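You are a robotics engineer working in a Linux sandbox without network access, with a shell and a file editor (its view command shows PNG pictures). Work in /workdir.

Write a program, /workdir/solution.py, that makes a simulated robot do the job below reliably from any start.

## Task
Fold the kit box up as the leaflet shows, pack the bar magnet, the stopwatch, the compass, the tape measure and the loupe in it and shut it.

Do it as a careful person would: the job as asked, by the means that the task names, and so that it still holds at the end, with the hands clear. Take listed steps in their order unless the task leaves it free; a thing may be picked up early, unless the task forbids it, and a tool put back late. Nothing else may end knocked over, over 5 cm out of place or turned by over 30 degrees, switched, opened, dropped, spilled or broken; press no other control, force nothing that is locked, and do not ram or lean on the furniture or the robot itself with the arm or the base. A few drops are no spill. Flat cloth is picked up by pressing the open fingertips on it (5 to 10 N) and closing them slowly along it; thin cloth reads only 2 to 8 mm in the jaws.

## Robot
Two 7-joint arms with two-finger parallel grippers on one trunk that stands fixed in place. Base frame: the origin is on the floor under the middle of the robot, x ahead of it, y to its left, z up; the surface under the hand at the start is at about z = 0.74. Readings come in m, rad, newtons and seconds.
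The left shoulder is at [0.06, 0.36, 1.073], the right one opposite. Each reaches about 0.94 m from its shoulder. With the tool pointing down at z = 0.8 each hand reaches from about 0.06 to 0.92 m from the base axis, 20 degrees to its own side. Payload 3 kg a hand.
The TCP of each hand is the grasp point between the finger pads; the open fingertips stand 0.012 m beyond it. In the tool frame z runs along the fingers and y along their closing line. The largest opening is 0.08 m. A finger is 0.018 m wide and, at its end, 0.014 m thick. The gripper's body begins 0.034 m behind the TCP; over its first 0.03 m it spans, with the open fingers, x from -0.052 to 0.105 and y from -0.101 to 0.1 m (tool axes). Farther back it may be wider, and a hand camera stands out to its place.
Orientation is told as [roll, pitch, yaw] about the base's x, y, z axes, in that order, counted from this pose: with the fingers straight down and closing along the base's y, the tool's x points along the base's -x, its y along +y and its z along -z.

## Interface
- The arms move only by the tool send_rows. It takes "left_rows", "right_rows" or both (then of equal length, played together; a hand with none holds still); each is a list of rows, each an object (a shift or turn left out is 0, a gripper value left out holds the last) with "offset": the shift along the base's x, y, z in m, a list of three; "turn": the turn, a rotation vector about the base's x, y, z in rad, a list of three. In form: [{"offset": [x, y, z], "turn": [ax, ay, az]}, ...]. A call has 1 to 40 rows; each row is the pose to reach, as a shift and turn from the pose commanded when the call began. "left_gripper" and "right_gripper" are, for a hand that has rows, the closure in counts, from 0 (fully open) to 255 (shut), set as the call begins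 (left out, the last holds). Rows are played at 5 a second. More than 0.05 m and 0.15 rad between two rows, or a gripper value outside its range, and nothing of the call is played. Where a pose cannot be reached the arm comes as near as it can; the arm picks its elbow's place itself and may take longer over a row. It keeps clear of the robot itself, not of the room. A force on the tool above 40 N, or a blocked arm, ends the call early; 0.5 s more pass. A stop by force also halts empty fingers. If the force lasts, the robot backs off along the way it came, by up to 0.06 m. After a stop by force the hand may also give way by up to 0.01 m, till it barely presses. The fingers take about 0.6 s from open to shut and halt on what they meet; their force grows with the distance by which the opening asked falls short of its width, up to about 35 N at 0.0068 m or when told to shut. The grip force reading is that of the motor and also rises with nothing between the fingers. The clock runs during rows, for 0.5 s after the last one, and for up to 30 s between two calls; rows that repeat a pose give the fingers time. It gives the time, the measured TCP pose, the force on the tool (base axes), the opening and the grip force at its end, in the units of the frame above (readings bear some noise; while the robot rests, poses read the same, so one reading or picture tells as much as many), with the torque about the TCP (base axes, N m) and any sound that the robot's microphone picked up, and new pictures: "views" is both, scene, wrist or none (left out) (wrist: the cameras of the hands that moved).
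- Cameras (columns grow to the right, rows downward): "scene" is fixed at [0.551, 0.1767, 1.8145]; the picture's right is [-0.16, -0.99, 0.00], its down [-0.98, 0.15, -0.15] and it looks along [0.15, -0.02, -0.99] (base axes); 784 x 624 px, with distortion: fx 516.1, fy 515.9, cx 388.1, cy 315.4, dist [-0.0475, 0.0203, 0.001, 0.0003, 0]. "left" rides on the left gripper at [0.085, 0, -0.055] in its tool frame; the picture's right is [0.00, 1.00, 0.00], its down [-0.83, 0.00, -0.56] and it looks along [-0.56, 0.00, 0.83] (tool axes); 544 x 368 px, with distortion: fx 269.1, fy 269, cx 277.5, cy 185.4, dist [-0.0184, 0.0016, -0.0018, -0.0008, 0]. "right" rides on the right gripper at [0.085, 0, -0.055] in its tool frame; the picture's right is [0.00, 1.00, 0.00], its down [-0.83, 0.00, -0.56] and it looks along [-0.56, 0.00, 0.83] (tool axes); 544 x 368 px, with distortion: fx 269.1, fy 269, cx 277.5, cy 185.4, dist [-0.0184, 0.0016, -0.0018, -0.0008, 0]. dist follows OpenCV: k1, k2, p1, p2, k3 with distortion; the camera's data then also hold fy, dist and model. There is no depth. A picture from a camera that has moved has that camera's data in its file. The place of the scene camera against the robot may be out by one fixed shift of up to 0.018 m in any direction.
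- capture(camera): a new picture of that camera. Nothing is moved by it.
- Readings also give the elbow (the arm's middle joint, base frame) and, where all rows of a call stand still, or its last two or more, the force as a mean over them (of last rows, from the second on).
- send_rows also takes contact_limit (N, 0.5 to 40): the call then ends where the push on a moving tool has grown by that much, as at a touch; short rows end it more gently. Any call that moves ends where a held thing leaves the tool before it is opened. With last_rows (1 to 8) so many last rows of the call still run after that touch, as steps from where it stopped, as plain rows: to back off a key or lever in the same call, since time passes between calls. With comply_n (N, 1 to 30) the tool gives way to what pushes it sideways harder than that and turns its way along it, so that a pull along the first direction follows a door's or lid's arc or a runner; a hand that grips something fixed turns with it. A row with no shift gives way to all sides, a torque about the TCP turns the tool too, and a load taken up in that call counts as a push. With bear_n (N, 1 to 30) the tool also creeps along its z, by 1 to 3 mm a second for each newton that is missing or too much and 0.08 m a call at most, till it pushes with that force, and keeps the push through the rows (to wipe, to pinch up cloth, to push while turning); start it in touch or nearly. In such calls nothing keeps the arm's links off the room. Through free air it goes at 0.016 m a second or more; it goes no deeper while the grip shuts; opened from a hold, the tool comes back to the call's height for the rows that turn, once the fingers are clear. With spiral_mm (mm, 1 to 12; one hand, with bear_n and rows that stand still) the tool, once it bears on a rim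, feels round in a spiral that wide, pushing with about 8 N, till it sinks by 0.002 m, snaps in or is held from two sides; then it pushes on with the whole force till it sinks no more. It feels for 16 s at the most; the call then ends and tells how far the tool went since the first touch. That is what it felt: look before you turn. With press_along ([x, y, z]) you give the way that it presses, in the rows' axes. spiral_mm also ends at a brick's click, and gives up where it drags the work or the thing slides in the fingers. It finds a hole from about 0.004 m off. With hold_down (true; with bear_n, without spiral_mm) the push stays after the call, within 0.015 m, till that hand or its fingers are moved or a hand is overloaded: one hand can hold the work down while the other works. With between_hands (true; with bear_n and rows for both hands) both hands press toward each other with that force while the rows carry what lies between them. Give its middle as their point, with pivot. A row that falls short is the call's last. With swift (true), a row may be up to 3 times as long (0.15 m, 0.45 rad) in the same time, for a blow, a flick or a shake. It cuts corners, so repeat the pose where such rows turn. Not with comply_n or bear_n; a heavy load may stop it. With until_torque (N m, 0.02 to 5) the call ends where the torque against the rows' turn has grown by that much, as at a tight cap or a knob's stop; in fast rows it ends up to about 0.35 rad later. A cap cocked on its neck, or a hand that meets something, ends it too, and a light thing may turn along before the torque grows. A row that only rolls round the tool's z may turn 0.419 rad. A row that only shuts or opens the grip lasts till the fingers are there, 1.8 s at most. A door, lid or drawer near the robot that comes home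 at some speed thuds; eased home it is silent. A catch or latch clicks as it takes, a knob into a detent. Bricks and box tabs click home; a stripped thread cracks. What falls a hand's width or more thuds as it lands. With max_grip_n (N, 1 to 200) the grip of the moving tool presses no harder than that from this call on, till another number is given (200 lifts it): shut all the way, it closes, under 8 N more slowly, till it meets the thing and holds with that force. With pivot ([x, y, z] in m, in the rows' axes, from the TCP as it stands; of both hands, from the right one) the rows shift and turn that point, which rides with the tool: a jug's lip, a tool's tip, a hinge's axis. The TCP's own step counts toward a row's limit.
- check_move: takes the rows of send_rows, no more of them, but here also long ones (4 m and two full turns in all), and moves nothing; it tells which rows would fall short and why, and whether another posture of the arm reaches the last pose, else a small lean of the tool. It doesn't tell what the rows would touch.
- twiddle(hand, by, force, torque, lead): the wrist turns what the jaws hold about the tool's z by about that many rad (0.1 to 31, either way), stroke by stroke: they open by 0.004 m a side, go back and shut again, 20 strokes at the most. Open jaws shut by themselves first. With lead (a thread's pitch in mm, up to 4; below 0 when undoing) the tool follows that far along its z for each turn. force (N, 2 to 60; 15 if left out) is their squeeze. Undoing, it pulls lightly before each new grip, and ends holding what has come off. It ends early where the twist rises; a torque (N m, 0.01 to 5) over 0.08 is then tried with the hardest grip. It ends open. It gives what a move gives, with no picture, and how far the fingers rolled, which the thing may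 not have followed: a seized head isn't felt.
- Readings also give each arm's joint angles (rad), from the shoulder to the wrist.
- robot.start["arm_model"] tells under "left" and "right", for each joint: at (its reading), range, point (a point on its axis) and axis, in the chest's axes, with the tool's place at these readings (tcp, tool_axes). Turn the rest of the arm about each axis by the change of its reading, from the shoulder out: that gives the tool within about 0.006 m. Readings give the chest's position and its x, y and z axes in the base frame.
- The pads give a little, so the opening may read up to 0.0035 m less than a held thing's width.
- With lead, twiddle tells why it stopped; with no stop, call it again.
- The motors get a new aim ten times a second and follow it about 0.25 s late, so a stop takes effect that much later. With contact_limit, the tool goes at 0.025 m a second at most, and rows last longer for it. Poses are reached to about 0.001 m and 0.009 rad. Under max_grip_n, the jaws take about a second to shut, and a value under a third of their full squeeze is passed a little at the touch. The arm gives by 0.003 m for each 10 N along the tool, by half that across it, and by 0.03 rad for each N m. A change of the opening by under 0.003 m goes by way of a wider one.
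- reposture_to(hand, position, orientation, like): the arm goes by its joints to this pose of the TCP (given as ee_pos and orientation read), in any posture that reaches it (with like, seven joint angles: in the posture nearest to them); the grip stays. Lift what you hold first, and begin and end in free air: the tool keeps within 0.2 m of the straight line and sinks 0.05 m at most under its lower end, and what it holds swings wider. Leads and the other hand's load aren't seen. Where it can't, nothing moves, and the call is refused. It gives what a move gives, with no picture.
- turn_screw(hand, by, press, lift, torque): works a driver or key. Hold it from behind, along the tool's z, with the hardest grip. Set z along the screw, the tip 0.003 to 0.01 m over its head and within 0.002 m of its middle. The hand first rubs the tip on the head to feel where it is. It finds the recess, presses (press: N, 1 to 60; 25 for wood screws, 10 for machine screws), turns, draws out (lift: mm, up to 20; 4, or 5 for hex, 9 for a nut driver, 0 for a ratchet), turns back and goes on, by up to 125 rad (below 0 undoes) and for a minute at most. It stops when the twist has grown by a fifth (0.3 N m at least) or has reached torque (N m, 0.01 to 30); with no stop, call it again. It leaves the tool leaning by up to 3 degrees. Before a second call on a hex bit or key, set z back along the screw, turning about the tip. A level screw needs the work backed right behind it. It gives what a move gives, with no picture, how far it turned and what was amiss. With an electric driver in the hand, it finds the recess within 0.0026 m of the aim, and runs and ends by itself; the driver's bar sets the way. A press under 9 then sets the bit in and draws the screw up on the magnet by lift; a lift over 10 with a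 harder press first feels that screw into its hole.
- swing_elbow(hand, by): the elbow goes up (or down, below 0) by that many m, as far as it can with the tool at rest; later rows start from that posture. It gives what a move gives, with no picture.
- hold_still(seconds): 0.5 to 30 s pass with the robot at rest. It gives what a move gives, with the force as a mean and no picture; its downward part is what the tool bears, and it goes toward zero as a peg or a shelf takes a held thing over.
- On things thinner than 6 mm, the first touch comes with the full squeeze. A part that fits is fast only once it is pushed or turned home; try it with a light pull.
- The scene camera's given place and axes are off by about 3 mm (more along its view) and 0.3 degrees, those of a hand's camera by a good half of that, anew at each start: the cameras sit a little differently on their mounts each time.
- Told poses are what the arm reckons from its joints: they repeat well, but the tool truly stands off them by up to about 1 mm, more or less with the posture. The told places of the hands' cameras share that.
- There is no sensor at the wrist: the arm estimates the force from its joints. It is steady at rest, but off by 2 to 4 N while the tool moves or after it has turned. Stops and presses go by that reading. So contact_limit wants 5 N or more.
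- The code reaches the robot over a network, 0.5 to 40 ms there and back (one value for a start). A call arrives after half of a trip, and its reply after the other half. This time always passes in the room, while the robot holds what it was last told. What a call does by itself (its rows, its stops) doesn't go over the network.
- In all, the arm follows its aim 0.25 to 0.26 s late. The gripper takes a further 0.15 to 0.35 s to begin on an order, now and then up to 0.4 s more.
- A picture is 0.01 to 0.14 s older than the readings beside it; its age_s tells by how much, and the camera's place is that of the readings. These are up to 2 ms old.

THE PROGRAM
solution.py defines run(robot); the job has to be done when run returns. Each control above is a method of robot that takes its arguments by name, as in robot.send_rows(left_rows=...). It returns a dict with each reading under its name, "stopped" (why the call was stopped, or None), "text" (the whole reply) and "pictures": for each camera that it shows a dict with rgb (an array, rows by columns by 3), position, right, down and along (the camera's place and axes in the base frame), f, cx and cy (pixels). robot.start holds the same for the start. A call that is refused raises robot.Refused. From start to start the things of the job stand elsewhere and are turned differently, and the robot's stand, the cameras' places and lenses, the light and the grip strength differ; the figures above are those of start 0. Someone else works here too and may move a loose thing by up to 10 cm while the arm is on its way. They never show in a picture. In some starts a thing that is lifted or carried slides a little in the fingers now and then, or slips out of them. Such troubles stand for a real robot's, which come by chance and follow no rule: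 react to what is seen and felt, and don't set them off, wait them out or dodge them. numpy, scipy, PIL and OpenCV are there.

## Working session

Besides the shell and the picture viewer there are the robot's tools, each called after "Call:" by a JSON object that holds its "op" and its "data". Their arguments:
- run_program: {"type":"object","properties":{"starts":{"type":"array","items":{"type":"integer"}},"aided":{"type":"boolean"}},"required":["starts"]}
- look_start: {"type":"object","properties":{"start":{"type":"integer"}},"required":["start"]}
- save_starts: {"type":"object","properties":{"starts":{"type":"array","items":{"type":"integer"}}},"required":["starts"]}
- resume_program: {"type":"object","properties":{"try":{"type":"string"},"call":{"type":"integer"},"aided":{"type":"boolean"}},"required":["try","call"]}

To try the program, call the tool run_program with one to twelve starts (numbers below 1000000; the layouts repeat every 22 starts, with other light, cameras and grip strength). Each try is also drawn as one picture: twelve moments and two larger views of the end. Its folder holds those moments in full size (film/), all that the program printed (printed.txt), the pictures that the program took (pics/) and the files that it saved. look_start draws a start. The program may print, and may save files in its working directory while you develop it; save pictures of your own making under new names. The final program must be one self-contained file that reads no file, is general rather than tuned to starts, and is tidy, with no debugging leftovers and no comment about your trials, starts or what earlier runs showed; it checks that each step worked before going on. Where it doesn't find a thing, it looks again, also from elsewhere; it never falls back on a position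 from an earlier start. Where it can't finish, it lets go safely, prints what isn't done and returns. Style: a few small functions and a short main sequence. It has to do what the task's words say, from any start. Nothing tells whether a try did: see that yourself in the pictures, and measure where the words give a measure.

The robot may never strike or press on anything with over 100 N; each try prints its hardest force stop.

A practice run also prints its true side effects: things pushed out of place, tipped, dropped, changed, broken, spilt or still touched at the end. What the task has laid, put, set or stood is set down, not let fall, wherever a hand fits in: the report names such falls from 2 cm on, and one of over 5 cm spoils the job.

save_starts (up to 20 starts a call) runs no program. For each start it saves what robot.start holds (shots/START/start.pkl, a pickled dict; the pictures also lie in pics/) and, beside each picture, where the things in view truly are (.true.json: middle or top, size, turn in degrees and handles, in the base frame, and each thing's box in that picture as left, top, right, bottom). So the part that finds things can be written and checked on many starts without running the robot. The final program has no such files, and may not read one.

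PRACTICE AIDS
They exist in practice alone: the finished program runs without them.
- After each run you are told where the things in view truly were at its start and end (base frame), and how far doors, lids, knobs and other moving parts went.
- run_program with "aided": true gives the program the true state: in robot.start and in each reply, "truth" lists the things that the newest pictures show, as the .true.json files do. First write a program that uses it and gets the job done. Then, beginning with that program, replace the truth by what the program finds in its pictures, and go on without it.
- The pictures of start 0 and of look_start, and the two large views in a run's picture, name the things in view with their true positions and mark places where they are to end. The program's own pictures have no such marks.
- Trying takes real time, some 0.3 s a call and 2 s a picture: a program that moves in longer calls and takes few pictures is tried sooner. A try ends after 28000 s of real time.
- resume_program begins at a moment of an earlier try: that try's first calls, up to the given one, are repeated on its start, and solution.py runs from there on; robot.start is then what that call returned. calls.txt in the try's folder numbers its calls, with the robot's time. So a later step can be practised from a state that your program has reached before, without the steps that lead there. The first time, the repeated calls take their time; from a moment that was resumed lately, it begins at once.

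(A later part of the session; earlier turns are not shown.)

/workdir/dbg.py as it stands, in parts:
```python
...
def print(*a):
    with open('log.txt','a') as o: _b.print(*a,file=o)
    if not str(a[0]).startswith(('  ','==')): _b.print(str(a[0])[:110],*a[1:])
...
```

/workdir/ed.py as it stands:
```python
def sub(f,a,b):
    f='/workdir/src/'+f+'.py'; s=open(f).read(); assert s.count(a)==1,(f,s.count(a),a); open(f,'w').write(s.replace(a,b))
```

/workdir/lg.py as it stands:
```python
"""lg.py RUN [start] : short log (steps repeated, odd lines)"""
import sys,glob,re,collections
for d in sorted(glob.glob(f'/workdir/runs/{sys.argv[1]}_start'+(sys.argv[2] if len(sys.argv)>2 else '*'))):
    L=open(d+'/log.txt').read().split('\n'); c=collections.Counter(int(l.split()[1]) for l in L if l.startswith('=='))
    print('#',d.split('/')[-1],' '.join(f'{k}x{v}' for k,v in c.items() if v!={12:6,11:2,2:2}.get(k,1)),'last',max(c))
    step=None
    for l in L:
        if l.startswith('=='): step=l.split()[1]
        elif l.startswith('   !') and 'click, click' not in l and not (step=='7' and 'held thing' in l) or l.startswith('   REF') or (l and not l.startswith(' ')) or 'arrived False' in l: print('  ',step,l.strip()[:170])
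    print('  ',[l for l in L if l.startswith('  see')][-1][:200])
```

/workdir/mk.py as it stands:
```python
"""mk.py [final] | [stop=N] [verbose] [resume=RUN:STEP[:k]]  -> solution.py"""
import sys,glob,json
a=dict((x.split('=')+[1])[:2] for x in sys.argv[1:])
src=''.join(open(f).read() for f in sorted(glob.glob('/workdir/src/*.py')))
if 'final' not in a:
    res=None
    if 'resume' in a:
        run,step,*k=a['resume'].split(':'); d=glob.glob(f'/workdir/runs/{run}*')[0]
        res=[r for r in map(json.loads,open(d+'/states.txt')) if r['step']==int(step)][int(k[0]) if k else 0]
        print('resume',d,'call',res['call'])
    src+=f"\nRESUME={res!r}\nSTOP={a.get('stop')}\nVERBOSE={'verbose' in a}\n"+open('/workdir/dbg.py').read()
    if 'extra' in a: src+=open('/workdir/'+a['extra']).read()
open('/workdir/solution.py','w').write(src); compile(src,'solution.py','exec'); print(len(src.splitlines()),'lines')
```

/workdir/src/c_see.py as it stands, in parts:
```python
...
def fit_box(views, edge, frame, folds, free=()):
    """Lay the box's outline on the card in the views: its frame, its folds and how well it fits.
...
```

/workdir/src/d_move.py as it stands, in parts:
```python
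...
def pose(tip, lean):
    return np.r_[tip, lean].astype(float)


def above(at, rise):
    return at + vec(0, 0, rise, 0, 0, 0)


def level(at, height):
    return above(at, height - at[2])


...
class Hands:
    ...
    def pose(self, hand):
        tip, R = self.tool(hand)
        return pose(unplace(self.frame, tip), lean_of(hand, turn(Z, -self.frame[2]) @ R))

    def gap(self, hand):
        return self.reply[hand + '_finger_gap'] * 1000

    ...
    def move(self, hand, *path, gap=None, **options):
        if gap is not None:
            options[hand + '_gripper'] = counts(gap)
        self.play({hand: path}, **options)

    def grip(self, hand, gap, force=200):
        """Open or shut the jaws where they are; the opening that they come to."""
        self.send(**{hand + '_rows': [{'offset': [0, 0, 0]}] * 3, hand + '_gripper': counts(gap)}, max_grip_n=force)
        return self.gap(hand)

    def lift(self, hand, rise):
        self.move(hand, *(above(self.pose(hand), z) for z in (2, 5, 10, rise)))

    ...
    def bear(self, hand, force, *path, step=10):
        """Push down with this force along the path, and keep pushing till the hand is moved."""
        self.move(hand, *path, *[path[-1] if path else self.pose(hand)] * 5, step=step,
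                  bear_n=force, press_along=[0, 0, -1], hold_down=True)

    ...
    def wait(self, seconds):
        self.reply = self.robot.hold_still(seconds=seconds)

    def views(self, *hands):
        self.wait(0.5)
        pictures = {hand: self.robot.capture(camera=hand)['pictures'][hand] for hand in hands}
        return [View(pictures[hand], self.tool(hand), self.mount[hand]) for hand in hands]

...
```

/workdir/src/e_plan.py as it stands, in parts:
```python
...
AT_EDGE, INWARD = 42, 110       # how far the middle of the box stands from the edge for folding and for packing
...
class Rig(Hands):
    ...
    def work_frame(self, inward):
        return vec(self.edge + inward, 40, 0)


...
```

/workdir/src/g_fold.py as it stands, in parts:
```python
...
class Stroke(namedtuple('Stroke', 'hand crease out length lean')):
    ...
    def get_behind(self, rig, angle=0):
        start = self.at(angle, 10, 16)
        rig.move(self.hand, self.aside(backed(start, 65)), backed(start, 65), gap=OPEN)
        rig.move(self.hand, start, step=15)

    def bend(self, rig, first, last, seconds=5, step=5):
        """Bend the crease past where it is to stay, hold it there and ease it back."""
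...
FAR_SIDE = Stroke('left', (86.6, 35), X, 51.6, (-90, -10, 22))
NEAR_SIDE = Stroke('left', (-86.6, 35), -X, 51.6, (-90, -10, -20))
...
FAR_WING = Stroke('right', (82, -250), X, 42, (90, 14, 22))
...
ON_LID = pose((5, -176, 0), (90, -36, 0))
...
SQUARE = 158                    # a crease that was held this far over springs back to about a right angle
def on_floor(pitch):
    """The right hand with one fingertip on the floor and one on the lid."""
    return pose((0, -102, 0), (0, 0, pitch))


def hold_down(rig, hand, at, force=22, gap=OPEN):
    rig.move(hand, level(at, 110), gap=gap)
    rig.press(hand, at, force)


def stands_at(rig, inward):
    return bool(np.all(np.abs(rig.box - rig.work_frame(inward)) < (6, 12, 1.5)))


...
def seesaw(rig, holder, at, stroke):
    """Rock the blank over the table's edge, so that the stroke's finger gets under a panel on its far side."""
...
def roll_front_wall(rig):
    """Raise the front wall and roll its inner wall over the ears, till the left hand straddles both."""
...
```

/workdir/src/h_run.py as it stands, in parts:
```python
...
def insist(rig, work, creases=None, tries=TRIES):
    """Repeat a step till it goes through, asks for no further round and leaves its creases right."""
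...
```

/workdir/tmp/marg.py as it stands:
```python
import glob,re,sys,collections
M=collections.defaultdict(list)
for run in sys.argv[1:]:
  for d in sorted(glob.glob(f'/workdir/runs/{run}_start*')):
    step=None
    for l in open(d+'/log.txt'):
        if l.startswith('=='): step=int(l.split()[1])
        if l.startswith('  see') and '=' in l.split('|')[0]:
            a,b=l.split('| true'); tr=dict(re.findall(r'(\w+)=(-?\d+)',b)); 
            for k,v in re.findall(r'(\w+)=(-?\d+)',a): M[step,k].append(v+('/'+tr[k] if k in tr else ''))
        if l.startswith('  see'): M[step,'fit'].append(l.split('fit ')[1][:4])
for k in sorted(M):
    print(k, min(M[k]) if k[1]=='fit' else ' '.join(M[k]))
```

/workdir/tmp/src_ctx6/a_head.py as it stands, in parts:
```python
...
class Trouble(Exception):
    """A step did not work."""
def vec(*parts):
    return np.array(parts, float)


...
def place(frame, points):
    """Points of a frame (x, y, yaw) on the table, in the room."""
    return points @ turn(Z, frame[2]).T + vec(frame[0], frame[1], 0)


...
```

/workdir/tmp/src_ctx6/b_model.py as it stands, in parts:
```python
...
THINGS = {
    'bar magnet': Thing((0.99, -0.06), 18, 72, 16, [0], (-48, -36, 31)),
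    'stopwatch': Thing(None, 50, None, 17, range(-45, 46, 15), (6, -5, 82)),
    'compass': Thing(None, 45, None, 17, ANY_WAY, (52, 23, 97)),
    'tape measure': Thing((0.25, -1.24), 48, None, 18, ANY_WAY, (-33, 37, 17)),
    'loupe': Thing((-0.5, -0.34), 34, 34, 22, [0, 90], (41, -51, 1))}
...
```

```bash
cd /workdir; python3 - <<'EOF'
from ed import sub
sub('g_fold','''        held, lag = rig.pose('right'), vec(0, 0, 0.3 * rig.box[2])
        rig.box = rig.work_frame(AT_EDGE)
        rig.frame = rig.box - lag
        rig.bear('right', 15, held, step=7)
        rig.lift('right', 40)
''','''        moved = fit_box(rig.views('left'), rig.edge, rig.box, rig.folds)[0] - rig.box
        if np.linalg.norm(moved[:2]) < 25:
            held, lag = rig.pose('right'), vec(0, 0, 0.3 * rig.box[2])
            rig.box = rig.work_frame(AT_EDGE)
            rig.frame = rig.box - lag
            rig.bear('right', 15, held, step=7)
        rig.lift('right', 40)
''')
sub('g_fold','''    if rig.folds.get('far side', 0) < 25:
        if not stands_at(rig, AT_EDGE):
            insist(rig, slide_to_edge, tries=8)
        seesaw(rig, 'right', pose((0, -55, 0), (90, 16, 0)), FAR_SIDE)
        FAR_SIDE.bend(rig, 20, 80, seconds=0.5)
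        rig.lift('right', 70)
        rig.folds['far side'] = 38
    hold_down(rig, 'right', on_floor(-4))
    FAR_SIDE.get_behind(rig, rig.folds['far side'] - 5)
    FAR_SIDE.bend(rig, rig.folds['far side'], SQUARE)
''','''    """Raise the far side partway, then hold the floor clear of its swing and bend it right over."""
    if not stands_at(rig, AT_EDGE):
        insist(rig, slide_to_edge, tries=8)
    seesaw(rig, 'right', pose((0, -55, 0), (90, 16, 0)), FAR_SIDE)
    FAR_SIDE.bend(rig, 20, 80, seconds=0.5)
    rig.lift('right', 70)
    hold_down(rig, 'right', on_floor(-4))
    FAR_SIDE.get_behind(rig, 33)
    FAR_SIDE.bend(rig, 38, SQUARE)
''')
sub('g_fold','''    angle = rig.folds.get('near side', 0) * 0.8
    NEAR_SIDE.get_behind(rig, angle)
    NEAR_SIDE.bend(rig, angle, SQUARE)
''','''    NEAR_SIDE.get_behind(rig)
    NEAR_SIDE.bend(rig, 0, SQUARE)
''')
sub('g_fold','''    angle = rig.folds.get('far wing', 0)
    if angle < 30:
        seesaw(rig, 'left', ON_LID, FAR_WING)
    else:
        hold_down(rig, 'left', ON_LID - (20, 0, 0, 0, 0, 0), gap=50)
        FAR_WING.get_behind(rig, angle - 10)
    FAR_WING.bend(rig, max(angle, 25), SQUARE)
''','''    seesaw(rig, 'left', ON_LID, FAR_WING)
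    FAR_WING.bend(rig, 25, SQUARE)
''')
sub('g_fold','''        angle = max(rig.folds.get(name, 0), 0)
        if angle < 0.52 * last:
            rig.move('right', level(rig.pose('right'), 120))
            stroke.get_behind(rig, angle * 0.8)
            stroke.bend(rig, angle, last)
''','''        if rig.folds.get(name, 0) < 0.52 * last:
            rig.move('right', level(rig.pose('right'), 120))
            stroke.get_behind(rig)
            stroke.bend(rig, 0, last)
''')
EOF
cat mock.py | head -80
```

```text
"""offline smoke test of solution.py with a kinematic fake robot: mock.py [fail-probability] [seed]"""
import sys,os,random,numpy as np
sys.path.insert(0,'/workdir'); import iksim
from scipy.spatial.transform import Rotation as Ro
P=float(sys.argv[1]) if len(sys.argv)>1 else 0; random.seed(int(sys.argv[2]) if len(sys.argv)>2 else 0)
os.makedirs('/tmp/mock',exist_ok=True); os.chdir('/tmp/mock'); [os.remove(f) for f in os.listdir('.')]
G={}; exec(compile(open('/workdir/solution.py').read(),'solution.py','exec'),G)
W={'bar magnet':[740,200,-3],'stopwatch':[900,-349,50],'compass':[573,316,0],'tape measure':[918,328,0],'loupe':[660,-300,20]}
D=np.diag([-1.,1,-1])
W.update(eval(os.environ.get('W','{}')))
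if 'B' in os.environ: G['Hands'].straighten.__defaults__=(float(os.environ['B']),)
class R:
    class Refused(Exception): pass
    def __init__(s):
        s.p={'left':np.array([.54,.24,1.06]),'right':np.array([.64,-.24,1.01])}; s.r={h:Ro.identity() for h in s.p}; s.g={h:.08 for h in s.p}; s.held={}; s.t=0; s.n=0; s.q={h:iksim.ik(h,s.p[h],D)[0] for h in s.p}; s.em=0; s.lim=9; s.start=s.out()
    def out(s,stop=None,text=''):
        o=dict(stopped=stop,text=text,time=s.t,pictures={'left':0,'right':0,'scene':0}); s.n+=1
        for h in s.p: o.update({h+'_ee_pos':list(s.p[h]),h+'_orientation':list(s.r[h].as_euler('xyz')),h+'_finger_gap':s.g[h],h+'_wrist_force':[0,0,0],h+'_gripper_force':0,h+'_joint angles':list(s.q[h]),h+'_elbow':list(iksim.fk(h,s.q[h])[2][3])})
        return o
    def tip(s,h): return s.p[h]*1000+s.r[h].apply([0,0,-12])-[0,0,740]
    def send_rows(s,**k):
        stop=None; text=''
        for h in s.p:
            rows=k.get(h+'_rows')
            if not rows: continue
            assert 1<=len(rows)<=40
            o=np.zeros(3); q=Ro.identity()
            for r in rows:
                o2=np.array(r['offset']); q2=Ro.from_rotvec(r.get('turn',[0,0,0]))
                assert np.linalg.norm(o2-o)<=.05 and (q2*q.inv()).magnitude()<=.15,(h,o2-o,(q2*q.inv()).magnitude())
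                o,q=o2,q2
            for r in rows:
                s.q[h],e=iksim.track(h,s.q[h],s.p[h]+r['offset'],Ro.from_rotvec(r.get('turn',[0,0,0])).as_matrix()@s.r[h].as_matrix()@D,n=1,lam=.01)
                lo,hi=np.array(iksim.AM[h]['range']).T; m=np.minimum(s.q[h]-lo,hi-s.q[h])
                st=REC.setdefault(STEP[0],dict(e=0,m=9)); 
                if h=='left' and e>st['e']: st.update(e=e,at=np.round((s.p[h]+r['offset'])*1000-(0,0,740)))
                st['sv']=min(st.get('sv',9),np.linalg.svd(iksim.jac(h,s.q[h])[2])[1][-1])
                if m.min()<st['m']: st.update(m=m.min(),j=f'{h[0]}{m.argmin()+1}')
            s.p[h]=s.p[h]+o; s.r[h]=q*s.r[h]
            if h in s.held: W[s.held[h]][:2]=s.tip(h)[:2]
            if h+'_gripper' in k:
                c=k[h+'_gripper']; assert 0<=c<=255; s.g[h]=.08*(1-c/255); s.held.pop(h,0)
                if c==255:
                    s.g[h]=.009
                    for n,w in W.items():
                        if np.linalg.norm(s.tip(h)[:2]-w[:2])<8 and s.tip(h)[2]<20: s.g[h]=G['THINGS'][n].width/1000; s.held[h]=n
            if random.random()<P*3 and h in s.held: s.held.pop(h); s.g[h]=0; stop='the held thing left the tool'
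        if k.get('bear_n')==28: text='heard: click, click'
        if random.random()<P: stop='force'
        s.t+=.5+len(rows or k.get('left_rows'))/5; return s.out(stop,text)
    def hold_still(s,seconds): assert .5<=seconds<=30; s.t+=seconds; return s.out()
    def capture(s,camera): return s.out()
    def check_move(s,**k): s.n+=1; return dict(stopped=None,text='every row is in reach')
    def swing_elbow(s,hand,by): return s.out()
    def reposture_to(s,hand,position,orientation,like): q=iksim.ik(hand,np.array(position),Ro.from_euler('xyz',orientation).as_matrix()@D,like,w=0.01)[0]; st=REC.setdefault(STEP[0],dict(e=0,m=9)); st['re']=st.get('re','')+f' {hand[0]}{np.abs(q-s.q[hand]).max():.1f}'; s.q[hand]=q; return s.out()
G['View']=lambda *a:None
fb=lambda views,edge,folds,free=(),near=None:(np.array([700,60,8.]) if near is None else near,dict(folds),.99)
if '_fit_box' in G: G['_fit_box']=fb; G['_find_things']=lambda v,f,names:{n:np.array(W[n],float) for n in names}
else: G['find_box']=fb; G['find_things']=lambda v,f,names:{n:np.array(W[n],float) for n in names}
G['fit_box']=lambda views,edge,frame,folds,free=():(frame,folds,.99); G['find_edge']=lambda v:520.; G['find_clutter']=lambda *a:np.zeros(G['GRID'][:2],np.uint8)
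REC={}; STEP=[0]
def tag(i,f):
    def g(rig): STEP[0]=i; return f(rig)
    return g
G['STEPS']=[(w,tag(i,f),*n) for i,(w,f,*n) in enumerate(G['STEPS'])]
r=R(); G['run'](r)
if os.environ.get('V'):
    for k,v in REC.items(): print(k,f"ey {v['e']:.3f} at {v.get('at')} margin {v['m']:.2f} {v.get('j')} sv {v.get('sv',0):.3f} re{v.get('re','')[:60]}")
print('emax %.3f'%max(v['e'] for v in REC.values()),end=' '); print('mock done',r.n,round(r.t))
```

```bash
cd /workdir; grep -h "heard" runs/04[78]*/log.txt runs/05*/log.txt | sed 's/^ *! [0-9]* //' | sort | uniq -c; python3 - <<'EOF'
from ed import sub
sub('g_fold','''    roll_front_wall(rig)
    heard = rig.clicks
''','''    if rig.clicks and rig.folds.get('front', 0) > 77:
        return
    roll_front_wall(rig)
    rig.folds.update(top=90, inner=90)
    heard = rig.clicks
''')
sub('g_fold','''            rig.folds.update(top=90, inner=90)
            return release''','''            return release''')
EOF
cat > x_retry.py <<'EOF'

_cs=creases_stand; _done=set()
def creases_stand(rig,creases):
    ok=_cs(rig,creases); key=str(creases)
    if ok and key not in _done and 'ear' not in key and creases!={'back': (10, 60)}:
        _done.add(key); print('FORCED RETRY',key[:50])
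        for n in ('near wing','flap'):
            if n in creases: rig.folds[n]=60
        return False
    return ok
_fb=fit_box
def fit_box(views,edge,frame,folds,free=()):
    out=_fb(views,edge,frame,folds,free)
    if len(views)==1: print('  fit1',_SPY.n,out[0]-frame,f'{out[2]:.2f}')
    return out
EOF
python3 mk.py final; python3 mock.py 0 1 | tail -2;  python3 mock.py 0.03 5 | tail -4; python3 mk.py verbose extra=x_retry.py; python3 mock.py | tail -3
```

```text
     21 send_rows ['heard: click, click']
1229 lines
The box is folded, packed and shut.
emax 0.355 mock done 495 870
force
force
The box is folded, packed and shut.
emax 0.362 mock done 643 1041
1336 lines
The box is folded, packed and shut.
END t 1136.5 0.34980831204760543
emax 0.355 mock done 622 1136
```

Call:
{"op": "run_program", "data": {"starts": [121,126], "aided": true}}

```text
start 121: the program ran to its end; ended at 1263 s after 619 calls; force stops 0; side effects: none; picture: runs/053_start121/film.png
truly, at the start (base frame, m): kit box middle [0.694, 0.059, 0.741], turned -163.0 degrees; bar magnet middle [0.743, 0.332, 0.748], turned -111.0 degrees; kit box inside top [0.694, 0.058, 0.743], turned -163.0 degrees; stopwatch middle [0.801, -0.338, 0.748], turned -136.0 degrees; compass middle [0.585, 0.278, 0.748], turned -102.0 degrees; tape measure middle [0.835, 0.226, 0.749], turned -77.0 degrees; loupe middle [0.682, -0.3, 0.751], turned -51.0 degrees; kit box right lid wing middle [0.659, -0.174, 0.741], turned to 0.0 degrees (shut 90.0, open 0.0); kit box right back ear middle [0.618, -0.075, 0.741], turned to 0.0 degrees (shut 90.0, open 0.0); kit box lid middle [0.755, -0.141, 0.741], turned to 0.0 degrees (shut 90.0, open 0.0); kit box right front ear middle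 [0.555, 0.129, 0.741], turned to -0.0 degrees (shut 90.0, open 0.0); kit box inner wall middle [0.646, 0.217, 0.741], turned to -0.0 degrees (shut 90.0, open 0.0); kit box wall top middle [0.654, 0.19, 0.741], turned to -0.0 degrees (shut 90.0, open 0.0); kit box back wall middle [0.725, -0.043, 0.741], turned to -0.0 degrees (shut 90.0, open 0.0); kit box lid flap middle [0.783, -0.234, 0.741], turned to 0.0 degrees (shut 90.0, open 0.0); kit box front wall middle [0.663, 0.162, 0.741], turned to -0.0 degrees (shut 90.0, open 0.0)
truly, at the end (base frame, m): kit box middle [0.629, 0.043, 0.741], turned -180.0 degrees; kit box wall top middle [0.629, 0.121, 0.793], turned to 89.7 degrees (shut 90.0, open 0.0); kit box lid flap middle [0.629, 0.113, 0.772], turned to 87.3 degrees (shut 90.0, open 0.0); kit box front wall middle [0.629, 0.124, 0.767], turned to 89.4 degrees (shut 90.0, open 0.0); kit box right front ear middle [0.571, 0.121, 0.767], turned to 89.6 degrees (shut 90.0, open 0.0); kit box inner wall middle [0.629, 0.117, 0.767], turned to 89.5 degrees (shut 90.0, open 0.0); kit box lid middle [0.629, 0.035, 0.793], turned to 92.4 degrees (shut 90.0, open 0.0); kit box right lid wing middle [0.548, 0.038, 0.773], turned to 91.5 degrees (shut 90.0, open 0.0); kit box back wall middle [0.63, -0.04, 0.767], turned to 87.5 degrees (shut 90.0, open 0.0); kit box right back ear middle [0.571, -0.036, 0.767], turned to 89.4 degrees (shut 90.0, open 0.0); kit box right side middle [0.542, 0.042, 0.767], turned to 89.3 degrees (shut 90.0, open 0.0); kit box left lid wing middle [0.71, 0.039, 0.773], turned to 94.9 degrees (shut 90.0, open 0.0); kit box left side middle [0.716, 0.043, 0.767], turned to 89.8 degrees (shut 90.0, open 0.0)
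truly, parts that move: kit box right lid wing turns from 90 (shut) to 0 (open) degrees: 0 at the start, 0 to 156.5 on the way, 91.5 at the end; kit box right back ear turns from 90 (shut) to 0 (open) degrees: 0 at the start, -27.9 to 158.3 on the way, 89.4 at the end; kit box lid turns from 90 (shut) to 0 (open) degrees: 0 at the start, -3.2 to 92.4 on the way, 92.4 at the end; kit box right front ear turns from 90 (shut) to 0 (open) degrees: -0 at the start, -27.9 to 156.4 on the way, 89.6 at the end; kit box inner wall turns from 90 (shut) to 0 (open) degrees: -0 at the start, -0 to 108.2 on the way, 89.5 at the end; kit box wall top turns from 90 (shut) to 0 (open) degrees: -0 at the start, -0.3 to 98.5 on the way, 89.7 at the end; kit box back wall turns from 90 (shut) to 0 (open) degrees: -0 at the start, -0.2 to 90.5 on the way, 87.5 at the end; kit box lid flap turns from 90 (shut) to 0 (open) degrees: 0 at the start, 0 to 137.7 on the way, 87.3 at the end
FORCED RETRY {'far side': (86, 76)}
FORCED RETRY {'back': (10, 25)}
FORCED RETRY {'far wing': (89, 79)}
FORCED RETRY {'back': (38, 26)}
FORCED RETRY {'back': (88, 78), 'lid': (91, 79)}
The box is folded, packed and shut.
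END t 1263.2 0.37

start 126: the program ran to its end; ended at 1272 s after 623 calls; force stops 0; side effects: none; picture: runs/053_start126/film.png
truly, at the start (base frame, m): kit box middle [0.723, 0.027, 0.741], turned 174.0 degrees; bar magnet middle [0.744, 0.363, 0.748], turned -55.0 degrees; kit box inside top [0.723, 0.026, 0.743], turned 174.0 degrees; stopwatch middle [0.825, -0.283, 0.748], turned -65.0 degrees; compass middle [0.747, 0.272, 0.748], turned -97.0 degrees; tape measure middle [0.872, 0.227, 0.749], turned -91.0 degrees; loupe middle [0.748, -0.375, 0.751], turned -86.0 degrees; kit box right lid wing middle [0.598, -0.173, 0.741], turned to 0.0 degrees (shut 90.0, open 0.0); kit box lid middle [0.699, -0.181, 0.741], turned to 0.0 degrees (shut 90.0, open 0.0); kit box lid flap middle [0.688, -0.278, 0.741], turned to 0.0 degrees (shut 90.0, open 0.0); kit box right front ear middle [0.624, 0.147, 0.741], turned to -0.0 degrees (shut 90.0, open 0.0); kit box right back ear middle [0.599, -0.066, 0.741], turned to 0.0 degrees (shut 90.0, open 0.0); kit box back wall middle [0.711, -0.079, 0.741], turned to -0.0 degrees (shut 90.0, open 0.0); kit box left lid wing middle [0.8, -0.195, 0.741], turned to 0.0 degrees (shut 90.0, open 0.0); kit box inner wall middle [0.741, 0.191, 0.741], turned to -0.0 degrees (shut 90.0, open 0.0); kit box wall top middle [0.738, 0.163, 0.741], turned to -0.0 degrees (shut 90.0, open 0.0)
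truly, at the end (base frame, m): kit box middle [0.627, 0.043, 0.741], turned -180.0 degrees; kit box wall top middle [0.627, 0.122, 0.793], turned to 89.1 degrees (shut 90.0, open 0.0); kit box lid flap middle [0.627, 0.113, 0.772], turned to 87.3 degrees (shut 90.0, open 0.0); kit box front wall middle [0.627, 0.125, 0.767], turned to 89.4 degrees (shut 90.0, open 0.0); kit box right front ear middle [0.569, 0.121, 0.767], turned to 89.6 degrees (shut 90.0, open 0.0); kit box inner wall middle [0.627, 0.118, 0.767], turned to 90.1 degrees (shut 90.0, open 0.0); kit box lid middle [0.627, 0.036, 0.793], turned to 92.4 degrees (shut 90.0, open 0.0); kit box right lid wing middle [0.546, 0.039, 0.773], turned to 92.1 degrees (shut 90.0, open 0.0); kit box back wall middle [0.628, -0.04, 0.767], turned to 87.5 degrees (shut 90.0, open 0.0); kit box right back ear middle [0.57, -0.036, 0.767], turned to 89.4 degrees (shut 90.0, open 0.0); kit box right side middle [0.541, 0.043, 0.767], turned to 89.3 degrees (shut 90.0, open 0.0); kit box left lid wing middle [0.708, 0.04, 0.773], turned to 94.7 degrees (shut 90.0, open 0.0); kit box left side middle [0.714, 0.044, 0.767], turned to 89.5 degrees (shut 90.0, open 0.0)
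truly, parts that move: kit box right lid wing turns from 90 (shut) to 0 (open) degrees: 0 at the start, 0 to 158.2 on the way, 92.1 at the end; kit box lid turns from 90 (shut) to 0 (open) degrees: 0 at the start, -3.2 to 92.4 on the way, 92.4 at the end; kit box lid flap turns from 90 (shut) to 0 (open) degrees: 0 at the start, 0 to 133.7 on the way, 87.3 at the end; kit box right front ear turns from 90 (shut) to 0 (open) degrees: -0 at the start, -37.8 to 155.6 on the way, 89.6 at the end; kit box right back ear turns from 90 (shut) to 0 (open) degrees: 0 at the start, -37.7 to 158.3 on the way, 89.4 at the end; kit box back wall turns from 90 (shut) to 0 (open) degrees: -0 at the start, -0.7 to 90.5 on the way, 87.5 at the end; kit box left lid wing turns from 90 (shut) to 0 (open) degrees: 0 at the start, 0 to 159.5 on the way, 94.7 at the end; kit box inner wall turns from 90 (shut) to 0 (open) degrees: -0 at the start, -0 to 108.8 on the way, 90.1 at the end
FORCED RETRY {'far side': (86, 76)}
FORCED RETRY {'back': (10, 25)}
FORCED RETRY {'far wing': (89, 79)}
FORCED RETRY {'back': (38, 26)}
FORCED RETRY {'back': (88, 78), 'lid': (91, 79)}
The box is folded, packed and shut.
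END t 1271.5 0.333
```

```bash
cd /workdir; grep -h fit1 runs/053*/log.txt; python3 lg.py 053 | cut -c1-200 | grep -v FORCED; python3 tmp/marg.py 053
```

```text
  fit1 9 [3.6 0.3 0.4] 0.99
  fit1 13 [-1.   6.1  0.6] 0.98
  fit1 19 [-4.3  2.2  0.9] 0.98
  fit1 23 [2.2 4.3 0.7] 0.98
  fit1 73 [2.1 1.2 1.1] 0.86
  fit1 9 [0.8 3.4 0.5] 0.99
  fit1 13 [1.9 2.2 0.6] 0.99
  fit1 20 [-6.1  3.6  0.9] 0.98
  fit1 24 [5.1 2.7 0.7] 0.97
  fit1 54 [1.3 0.4 0.3] 0.74
  fit1 67 [ 0.2  0.6 -0. ] 0.75
# 053_start121 1x2 3x2 8x2 9x2 12x7 13x2 14x2 last 14
   14 The box is folded, packed and shut.
   14 END t 1263.2 0.37
     see 619 elb 0.29 fit 0.99 box [629.6  43.7   0.8] err [0.6 0.7 0.8] tilt 0 bac=88 lid=91 | true NFE=90 FFE=90 fro=89 top=90 inn=90 bac=88 lid=92 NW=92 fla=87
# 053_start126 2x3 3x2 8x2 9x2 12x7 13x2 14x2 last 14
   14 The box is folded, packed and shut.
   14 END t 1271.5 0.333
     see 623 elb 0.31 fit 0.99 box [626.9  44.1   0.3] err [-0.1  1.1  0.3] tilt 0 bac=88 lid=91 | true NFE=90 FFE=90 NBE=89 fro=89 top=89 inn=90 bac=88 lid=92 NW=92 fla=87
(0, 'fit') 0.97
(1, 'fit') 0.97
(2, 'fit') 0.98
(3, 'FS') 84/85 87/89 85/86 88/90
(3, 'fit') 0.96
(4, 'NS') 100 99
(4, 'fit') 0.95
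(5, 'FFE') 90/93 90/91
(5, 'NFE') 90/91 90/91
(5, 'fit') 0.97
(6, 'FBE') 90 90/92
(6, 'NBE') 90 90
(6, 'fit') 0.99
(7, 'FS') 89 89/90
(7, 'NS') 100 101
(7, 'fit') 0.99
(7, 'fro') 90/89 92/89
(8, 'bac') 0 1 0 0
(8, 'fit') 0.99
(9, 'FW') 89/93 90/96 89/93 89/95
(9, 'fit') 0.99
(10, 'NW') 99/92 99/92
(10, 'fit') 0.99
(10, 'fla') 77/80 76/77
(11, 'bac') 0 0 0 -0
(11, 'fit') 0.99
(12, 'fit') 0.98
(13, 'bac') 1 32 32 37 0 33 33 37
(13, 'fit') 0.98
(14, 'bac') 88/88 88/88 88/88 88/88
(14, 'fit') 0.99
(14, 'lid') 91/92 91/92 91/92 91/92
```

```bash
cd /workdir; wc -l runs/052_start130/calls.txt; sed -n 285,300p runs/052_start130/calls.txt | cut -c1-140; grep '^== 12' runs/052_start130/log.txt | head -2
cat > x_slip.py <<'EOF'

DROPS=eval(open('/workdir/tmp/drops.txt').read()) if False else __DROPS__
_shift=shift; _cur=[None]
def shift(rig,name,tilts,choose_goal,taboo=()):
    _cur[0]=name if choose_goal is place_in_box else None
    return _shift(rig,name,tilts,choose_goal,taboo)
_carry2=carry
def carry(rig,hand,shape,space,goal):
    n=_cur[0]
    if n in DROPS and DROPS[n] and rig.gap(hand)>5:
        x,y=DROPS[n].pop(0); s=rig.pose(hand); z=s[2]+64
        g=pose(place(rig.box,vec(x,y,z)),(s[3:]+goal[3:])/2)
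        rig.move(hand,above(s,4),level(s,z),g,step=25)
        rig.grip(hand,min(80,THINGS[n].width+25)); rig.wait(1); rig.move(hand,above(g,10)); rig.grip(hand,0)
        raise Trouble(f'TEST DROP {n} at {x},{y}')
    return _carry2(rig,hand,shape,space,goal)
_ft2=find_things
def find_things(views,frame,names):
    out=_ft2(views,frame,names)
    print('   truth',{n[:4]:([round(v*1000) for v in t['centre']],t.get('tilt')) for n,t in _SPY.T.items() if n in THINGS})
    return out
EOF
cat > slip.sh <<'EOF'
# slip.sh RUN DROPS
sed "s/__DROPS__/$2/; s/eval(open.*if False else //" x_slip.py > tmp/x_slip.py; python3 mk.py verbose resume=$1:12 extra=tmp/x_slip.py
EOF
sh slip.sh 052_start130 "{'bar magnet':[(0,20)],'compass':[(30,66)],'loupe':[(10,-20)]}"
```

```text
467 runs/052_start130/calls.txt
285 601.2 s send_rows
286 602.7 s send_rows
287 607.2 s send_rows
288 608.0 s reposture_to
289 608.7 s reposture_to
290 609.7 s hold_still
291 609.7 s capture
292 609.8 s capture
293 611.1 s send_rows
294 611.8 s reposture_to
295 612.5 s reposture_to
296 613.5 s hold_still
297 613.6 s capture
298 613.6 s capture
299 616.2 s send_rows
300 617.0 s reposture_to
== 12 pack the five things (call 298, t=614) emax 0.315
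== 12 pack the five things (call 318, t=648) emax 0.367
resume /workdir/runs/052_start130 call 298
1342 lines
```

Call:
{"op": "resume_program", "data": {"try": "052_start130", "call": 298, "aided": true}}

```text
start 130: the program ran to its end; ended at 1134 s after 348 calls; force stops 0; side effects: compass was let fall 4 cm into its place; picture: runs/054_start130/film.png
truly, at the start (base frame, m): kit box middle [0.707, 0.058, 0.741], turned -172.0 degrees; bar magnet middle [0.771, 0.351, 0.748], turned -81.0 degrees; kit box inside top [0.707, 0.056, 0.743], turned -172.0 degrees; stopwatch middle [0.885, -0.347, 0.748], turned -85.0 degrees; compass middle [0.563, 0.272, 0.748], turned -89.0 degrees; tape measure middle [0.825, 0.31, 0.749], turned -90.0 degrees; loupe middle [0.705, -0.367, 0.751], turned -36.0 degrees; kit box right lid wing middle [0.635, -0.167, 0.741], turned to 0.0 degrees (shut 90.0, open 0.0); kit box right back ear middle [0.61, -0.063, 0.741], turned to 0.0 degrees (shut 90.0, open 0.0); kit box right front ear middle [0.581, 0.149, 0.741], turned to -0.0 degrees (shut 90.0, open 0.0); kit box right side middle [0.596, 0.042, 0.741], turned to 0.0 degrees (shut 90.0, open 0.0); kit box lid middle [0.735, -0.15, 0.741], turned to 0.0 degrees (shut 90.0, open 0.0); kit box back wall middle [0.721, -0.049, 0.741], turned to -0.0 degrees (shut 90.0, open 0.0); kit box inner wall middle [0.685, 0.221, 0.741], turned to -0.0 degrees (shut 90.0, open 0.0); kit box lid flap middle [0.748, -0.246, 0.741], turned to 0.0 degrees (shut 90.0, open 0.0); kit box wall top middle [0.689, 0.192, 0.741], turned to -0.0 degrees (shut 90.0, open 0.0)
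truly, at the end (base frame, m): kit box middle [0.629, 0.042, 0.741], turned -180.0 degrees; kit box wall top middle [0.629, 0.12, 0.793], turned to 89.3 degrees (shut 90.0, open 0.0); kit box lid flap middle [0.629, 0.112, 0.772], turned to 87.3 degrees (shut 90.0, open 0.0); kit box front wall middle [0.629, 0.123, 0.767], turned to 89.4 degrees (shut 90.0, open 0.0); kit box right front ear middle [0.572, 0.12, 0.767], turned to 89.6 degrees (shut 90.0, open 0.0); kit box inner wall middle [0.629, 0.116, 0.767], turned to 89.9 degrees (shut 90.0, open 0.0); kit box lid middle [0.629, 0.034, 0.793], turned to 92.4 degrees (shut 90.0, open 0.0); kit box right lid wing middle [0.548, 0.038, 0.773], turned to 92.4 degrees (shut 90.0, open 0.0); kit box back wall middle [0.63, -0.041, 0.767], turned to 87.5 degrees (shut 90.0, open 0.0); kit box right back ear middle [0.571, -0.037, 0.767], turned to 89.5 degrees (shut 90.0, open 0.0); kit box right side middle [0.542, 0.041, 0.767], turned to 89.3 degrees (shut 90.0, open 0.0); kit box left side middle [0.716, 0.042, 0.767], turned to 89.5 degrees (shut 90.0, open 0.0); box leaflet middle [1.012, 0.134, 0.873], turned -101.0 degrees
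truly, parts that move: kit box right lid wing turns from 90 (shut) to 0 (open) degrees: 0 at the start, 0 to 158.6 on the way, 92.4 at the end; kit box right back ear turns from 90 (shut) to 0 (open) degrees: 0 at the start, -36.5 to 157.5 on the way, 89.5 at the end; kit box right front ear turns from 90 (shut) to 0 (open) degrees: -0 at the start, -36.5 to 157.2 on the way, 89.6 at the end; kit box right side turns from 90 (shut) to 0 (open) degrees: 0 at the start, 0 to 148.9 on the way, 89.3 at the end; kit box lid turns from 90 (shut) to 0 (open) degrees: 0 at the start, -3.2 to 92.4 on the way, 92.4 at the end; kit box back wall turns from 90 (shut) to 0 (open) degrees: -0 at the start, -0.6 to 90.5 on the way, 87.5 at the end; kit box inner wall turns from 90 (shut) to 0 (open) degrees: -0 at the start, -0 to 108.6 on the way, 89.9 at the end; kit box lid flap turns from 90 (shut) to 0 (open) degrees: 0 at the start, 0 to 137 on the way, 87.3 at the end
TEST DROP bar magnet at 0,20
TEST DROP compass at 30,66
the compass is no longer where it was
the compass is no longer where it was
the compass is no longer where it was
the compass is no longer where it was
the compass is no longer where it was
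the compass is no longer where it was
the compass is no longer where it was
the compass is no longer where it was
the compass is no longer where it was
the compass is no longer where it was
TEST DROP loupe at 10,-20
The box is folded, packed and shut.
END t 1133.7 0.3691
```

```bash
cd /workdir; grep -v '^     [0-9]* l .* | r ' runs/054_start130/log.txt | cut -c1-230 | sed -n 1,200p | grep -v '^     [0-9]' | head -90
```

```text
== 12 pack the five things (call 298, t=0) emax 0.000
  see 304 elb 0.35 fit 0.99 box [631.5  39.2   0.3] err [2.5 1.2 0.3] tilt 0  | true 
  things 304 bar (773,353) e2,2 stop(880,-348) e-5,-1 comp(565,274) e2,2 tape(828,312) e3,2 loup(706,-367) e1,-0
   truth {'bar ': ([771, 351, 748], 0), 'stop': ([885, -347, 748], 0), 'comp': ([563, 272, 748], 0), 'tape': ([825, 310, 749], 0), 'loup': ([705, -367, 751], 0)}
  things 310 bar (772,352) e1,1
   truth {'bar ': ([771, 351, 748], 0), 'stop': ([885, -347, 748], 0), 'comp': ([563, 272, 748], 0), 'tape': ([825, 310, 749], 0), 'loup': ([705, -367, 751], 0)}
TEST DROP bar magnet at 0,20
== 12 pack the five things (call 321, t=646) emax 0.366
  see 326 elb 0.35 fit 0.99 box [631.5  39.5   0.4] err [2.5 1.5 0.4] tilt 0  | true 
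  things 326 bar (631,59) e0,1 stop(880,-348) e-5,-1 comp(565,273) e2,1 tape(828,312) e3,2 loup(706,-368) e1,-1
   truth {'bar ': ([631, 58, 751], 0), 'stop': ([885, -347, 748], 0), 'comp': ([563, 272, 748], 0), 'tape': ([825, 310, 749], 0), 'loup': ([705, -367, 751], 0)}
  things 332 bar (633,58) e2,-0
   truth {'bar ': ([631, 58, 751], 0), 'stop': ([885, -347, 748], 0), 'comp': ([563, 272, 748], 0), 'tape': ([825, 310, 749], 0), 'loup': ([705, -367, 751], 0)}
  carry 336 left [633.1  57.7  11.4 -69.9  -0.1  -0. ] gap 17.9 -> [583.7   3.2  13.5 -58.6   0.    0. ] box [-48. -36.]
== 12 pack the five things (call 340, t=680) emax 0.346
  see 345 elb 0.35 fit 0.99 box [631.6  39.1   0.3] err [2.6 1.1 0.3] tilt 0  | true 
  things 345 bar (584,3) e2,-1 stop(880,-348) e-5,-1 comp(565,273) e2,1 tape(828,311) e3,1 loup(706,-368) e1,-1
   truth {'bar ': ([582, 4, 751], 0), 'stop': ([885, -347, 748], 0), 'comp': ([563, 272, 748], 0), 'tape': ([825, 310, 749], 0), 'loup': ([705, -367, 751], 0)}
  things 350 stop(881,-348) e-4,-1
   truth {'bar ': ([582, 4, 751], 0), 'stop': ([885, -347, 748], 0), 'comp': ([563, 272, 748], 0), 'tape': ([825, 310, 749], 0), 'loup': ([705, -367, 751], 0)}
  carry 354 right [ 881.1 -347.3    7.4    8.8    2.8  -17.8] gap 48.1 -> [ 820.  -350.     7.9    8.8    2.8  -17.8] box [ 186.1 -390.2]
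== 12 pack the five things (call 358, t=709) emax 0.347
  see 363 elb 0.35 fit 0.99 box [630.9  39.1   0.5] err [1.9 1.1 0.5] tilt 0  | true 
  things 363 bar (584,3) e2,-1 stop(819,-351) e-5,-1 comp(565,273) e2,1 tape(829,312) e4,2 loup(705,-368) e0,-1
   truth {'bar ': ([582, 4, 751], 0), 'stop': ([824, -350, 748], 0), 'comp': ([563, 272, 748], 0), 'tape': ([825, 310, 749], 0), 'loup': ([705, -367, 751], 0)}
  things 369 stop(819,-350) e-5,-0
   truth {'bar ': ([582, 4, 751], 0), 'stop': ([824, -350, 748], 0), 'comp': ([563, 272, 748], 0), 'tape': ([825, 310, 749], 0), 'loup': ([705, -367, 751], 0)}
  carry 373 right [ 818.5 -349.8    4.3    5.8    0.     0. ] gap 48.6 -> [636.9  34.1  12.   -7.5   0.    0. ] box [ 6. -5.]
== 12 pack the five things (call 377, t=742) emax 0.348
  see 381 elb 0.35 fit 0.99 box [630.9  39.6   0.5] err [1.9 1.6 0.5] tilt 0  | true 
  things 381 bar (584,4) e2,0 stop(640,35) e-2,2 comp(565,273) e2,1 tape(829,313) e4,3 loup(706,-367) e1,-0
   truth {'bar ': ([582, 4, 751], 0), 'stop': ([642, 33, 751], 0), 'comp': ([563, 272, 748], 0), 'tape': ([825, 310, 749], 0), 'loup': ([705, -367, 751], 0)}
  things 387 comp(564,273) e1,1
   truth {'bar ': ([582, 4, 751], 0), 'stop': ([642, 33, 751], 0), 'comp': ([563, 272, 748], 0), 'tape': ([825, 310, 749], 0), 'loup': ([705, -367, 751], 0)}
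TEST DROP compass at 30,66
== 12 pack the five things (call 398, t=773) emax 0.347
  see 403 elb 0.35 fit 0.98 box [630.8  39.6   0.6] err [1.8 1.6 0.6] tilt 0  | true 
  things 403 bar (584,5) e2,1 stop(640,35) e-2,2 comp(662,92) e3,-1 tape(828,312) e3,2 loup(707,-368) e2,-1
   truth {'bar ': ([582, 4, 751], 0), 'stop': ([642, 33, 751], 0), 'comp': ([659, 93, 765], 92), 'tape': ([825, 310, 749], 0), 'loup': ([705, -367, 751], 0)}
  things 409 compMISSING
   truth {'bar ': ([582, 4, 751], 0), 'stop': ([642, 33, 751], 0), 'comp': ([659, 93, 765], 92), 'tape': ([825, 310, 749], 0), 'loup': ([705, -367, 751], 0)}
the compass is no longer where it was
== 12 pack the five things (call 413, t=790) emax 0.349
  see 418 elb 0.35 fit 0.98 box [630.8  39.6   0.4] err [1.8 1.6 0.4] tilt 0  | true 
  things 418 bar (584,3) e2,-1 stop(638,35) e-4,2 comp(663,92) e4,-1 tape(827,312) e2,2 loup(705,-367) e0,-0
   truth {'bar ': ([582, 4, 751], 0), 'stop': ([642, 33, 751], 0), 'comp': ([659, 93, 765], 92), 'tape': ([825, 310, 749], 0), 'loup': ([705, -367, 751], 0)}
  things 424 compMISSING
   truth {'bar ': ([582, 4, 751], 0), 'stop': ([642, 33, 751], 0), 'comp': ([659, 93, 765], 92), 'tape': ([825, 310, 749], 0), 'loup': ([705, -367, 751], 0)}
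the compass is no longer where it was
== 12 pack the five things (call 428, t=809) emax 0.348
  see 432 elb 0.35 fit 0.98 box [630.7  38.9   0.5] err [1.7 0.9 0.5] tilt 0  | true 
  things 432 bar (584,4) e2,-0 stop(638,35) e-4,2 comp(662,92) e3,-1 tape(827,311) e2,1 loup(706,-367) e1,-0
   truth {'bar ': ([582, 4, 751], 0), 'stop': ([642, 33, 751], 0), 'comp': ([659, 93, 765], 92), 'tape': ([825, 310, 749], 0), 'loup': ([705, -367, 751], 0)}
  things 438 compMISSING
   truth {'bar ': ([582, 4, 751], 0), 'stop': ([642, 33, 751], 0), 'comp': ([659, 93, 765], 92), 'tape': ([825, 310, 749], 0), 'loup': ([705, -367, 751], 0)}
the compass is no longer where it was
== 12 pack the five things (call 442, t=826) emax 0.348
  see 446 elb 0.35 fit 0.98 box [630.7  39.1   0.5] err [1.7 1.1 0.5] tilt 0  | true 
  things 446 bar (585,4) e3,0 stop(637,34) e-5,1 comp(662,92) e3,-1 tape(830,312) e5,2 loup(706,-368) e1,-1
   truth {'bar ': ([582, 4, 751], 0), 'stop': ([642, 33, 751], 0), 'comp': ([659, 93, 765], 92), 'tape': ([825, 310, 749], 0), 'loup': ([705, -367, 751], 0)}
  things 452 compMISSING
   truth {'bar ': ([582, 4, 751], 0), 'stop': ([642, 33, 751], 0), 'comp': ([659, 93, 765], 92), 'tape': ([825, 310, 749], 0), 'loup': ([705, -367, 751], 0)}
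the compass is no longer where it was
== 12 pack the five things (call 456, t=842) emax 0.348
  see 460 elb 0.35 fit 0.98 box [630.6  39.2   0.6] err [1.6 1.2 0.6] tilt 0  | true 
  things 460 bar (584,4) e2,0 stop(639,35) e-3,2 comp(662,91) e3,-2 tape(827,312) e2,2 loup(706,-368) e1,-1
   truth {'bar ': ([582, 4, 751], 0), 'stop': ([642, 33, 751], 0), 'comp': ([659, 93, 765], 92), 'tape': ([825, 310, 749], 0), 'loup': ([705, -367, 751], 0)}
  things 466 compMISSING
   truth {'bar ': ([582, 4, 751], 0), 'stop': ([642, 33, 751], 0), 'comp': ([659, 93, 765], 92), 'tape': ([825, 310, 749], 0), 'loup': ([705, -367, 751], 0)}
the compass is no longer where it was
== 12 pack the five things (call 470, t=860) emax 0.347
  see 474 elb 0.35 fit 0.98 box [630.9  39.3   0.5] err [1.9 1.3 0.5] tilt 0  | true 
  things 474 bar (585,3) e3,-1 stop(638,35) e-4,2 comp(662,92) e3,-1 tape(828,313) e3,3 loup(706,-367) e1,-0
   truth {'bar ': ([582, 4, 751], 0), 'stop': ([642, 33, 751], 0), 'comp': ([659, 93, 765], 92), 'tape': ([825, 310, 749], 0), 'loup': ([705, -367, 751], 0)}
  things 480 compMISSING
   truth {'bar ': ([582, 4, 751], 0), 'stop': ([642, 33, 751], 0), 'comp': ([659, 93, 765], 92), 'tape': ([825, 310, 749], 0), 'loup': ([705, -367, 751], 0)}
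the compass is no longer where it was
== 12 pack the five things (call 484, t=877) emax 0.347
  see 488 elb 0.35 fit 0.98 box [631.4  39.3   0.3] err [2.4 1.3 0.3] tilt 0  | true 
  things 488 bar (585,4) e3,-0 stop(639,35) e-3,2 comp(663,92) e4,-1 tape(828,312) e3,2 loup(706,-368) e1,-1
   truth {'bar ': ([582, 4, 751], 0), 'stop': ([642, 33, 751], 0), 'comp': ([659, 93, 765], 92), 'tape': ([825, 310, 749], 0), 'loup': ([705, -367, 751], 0)}
  things 494 compMISSING
   truth {'bar ': ([582, 4, 751], 0), 'stop': ([642, 33, 751], 0), 'comp': ([659, 93, 765], 92), 'tape': ([825, 310, 749], 0), 'loup': ([705, -367, 751], 0)}
the compass is no longer where it was
== 12 pack the five things (call 498, t=894) emax 0.347
  see 502 elb 0.35 fit 0.98 box [631.1  39.    0.5] err [2.1 1.  0.5] tilt 0  | true 
  things 502 bar (584,4) e2,-0 stop(639,35) e-3,2 comp(662,91) e3,-2 tape(828,311) e3,1 loup(706,-368) e1,-1
   truth {'bar ': ([582, 4, 751], 0), 'stop': ([642, 33, 751], 0), 'comp': ([659, 93, 765], 92), 'tape': ([825, 310, 749], 0), 'loup': ([705, -367, 751], 0)}
  things 508 compMISSING
   truth {'bar ': ([582, 4, 751], 0), 'stop': ([642, 33, 751], 0), 'comp': ([659, 93, 765], 92), 'tape': ([825, 310, 749], 0), 'loup': ([705, -367, 751], 0)}
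```

```bash
cd /workdir; grep -v '^     [0-9]' runs/054_start130/log.txt | grep -A12 'call 54[0-9], \|call 55[0-9], ' | cut -c1-200 | sed -n 1,14p; ls runs/054_start130/pics | grep png | tr '\n' ' ' | cut -c1-420; grep -B3 -A1 'left the tool' runs/043_start116/log.txt | grep -A4 carry | cut -c1-200
```

```text
== 12 pack the five things (call 543, t=947) emax 0.345
  see 549 elb 0.35 fit 0.98 box [630.9  39.3   0.6] err [1.9 1.3 0.6] tilt 0  | true 
  things 549 bar (584,5) e2,1 stop(639,35) e-3,2 comp(662,91) e3,-2 tape(830,312) e5,2 loup(706,-367) e1,-0
   truth {'bar ': ([582, 4, 751], 0), 'stop': ([642, 33, 751], 0), 'comp': ([659, 93, 765], 92), 'tape': ([825, 310, 749], 0), 'loup': ([705, -367, 751], 0)}
  things 556 tape(827,309) e2,-1
   truth {'bar ': ([582, 4, 751], 0), 'stop': ([642, 33, 751], 0), 'comp': ([659, 93, 765], 92), 'tape': ([825, 310, 749], 0), 'loup': ([705, -367, 751], 0)}
  carry 560 left [827.4 309.7   4.9 -40.9   0.1   0.1] gap 46.4 -> [595.6  74.   12.  -57.4   0.    0. ] box [-35.  35.]
== 12 pack the five things (call 564, t=984) emax 0.348
  see 570 elb 0.34 fit 0.98 box [630.8  39.3   0.6] err [ 1.8  1.3 -0.4] tilt 0  | true 
  things 570 bar (584,3) e2,-1 stop(638,35) e-4,2 comp(669,93) e1,-0 tape(594,76) e0,1 loup(707,-367) e2,-0
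   truth {'bar ': ([582, 4, 751], 0), 'stop': ([642, 33, 751], 0), 'comp': ([668, 93, 765], 92), 'tape': ([594, 75, 752], 0), 'loup': ([705, -367, 751], 0)}
  things 577 loup(705,-367) e-0,0
   truth {'bar ': ([582, 4, 751], 0), 'stop': ([642, 33, 751], 0), 'comp': ([668, 93, 765], 92), 'tape': ([594, 75, 752], 0), 'loup': ([705, -367, 751], 0)}
345_right.png 350_left.png 351_right.png 357_left.png 373_left.png 374_right.png 380_left.png 393_left.png 394_right.png 399_right.png 412_left.png 413_right.png 419_right.png 431_left.png 432_right.png 438_left.png 453_left.png 454_right.png 460_left.png 469_left.png 470_right.png 476_left.png 483_left.png 484_right.png 490_left.png 498_left.png 499_right.png 505_left.png 512_left.png 513_right.png 519_left.png 526_
  carry 288 bar magnet left [731.9 340.1   4.8 -69.9   0.1   0. ] gap 17.8 -> [582.1   3.   12.  -59.2   0.    0. ] box [-48. -36.]
   ! 289 send_rows ['stopped in row 10 (left hand): the held thing left the tool; the commanded pose is now the measured one']
     289 l [688.7 241.7  82.3] F[ 0. -2.  2.] g0.0
stopped in row 10 (left hand): the held thing left the tool; the commanded pose is now the measured one
     290 l [688.9 244.2  81.7] F[-0.6 -0.8  0.9] g25.0
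```

```bash
cd /workdir; python3 - <<'EOF'
import cv2,numpy as np
d='runs/054_start130/pics/'
ims=[cv2.imread(d+f) for f in ('453_left.png','454_right.png','460_left.png')]
cv2.imwrite('tmp/s.png',np.hstack(ims))
EOF
```

```text
(no output)
```

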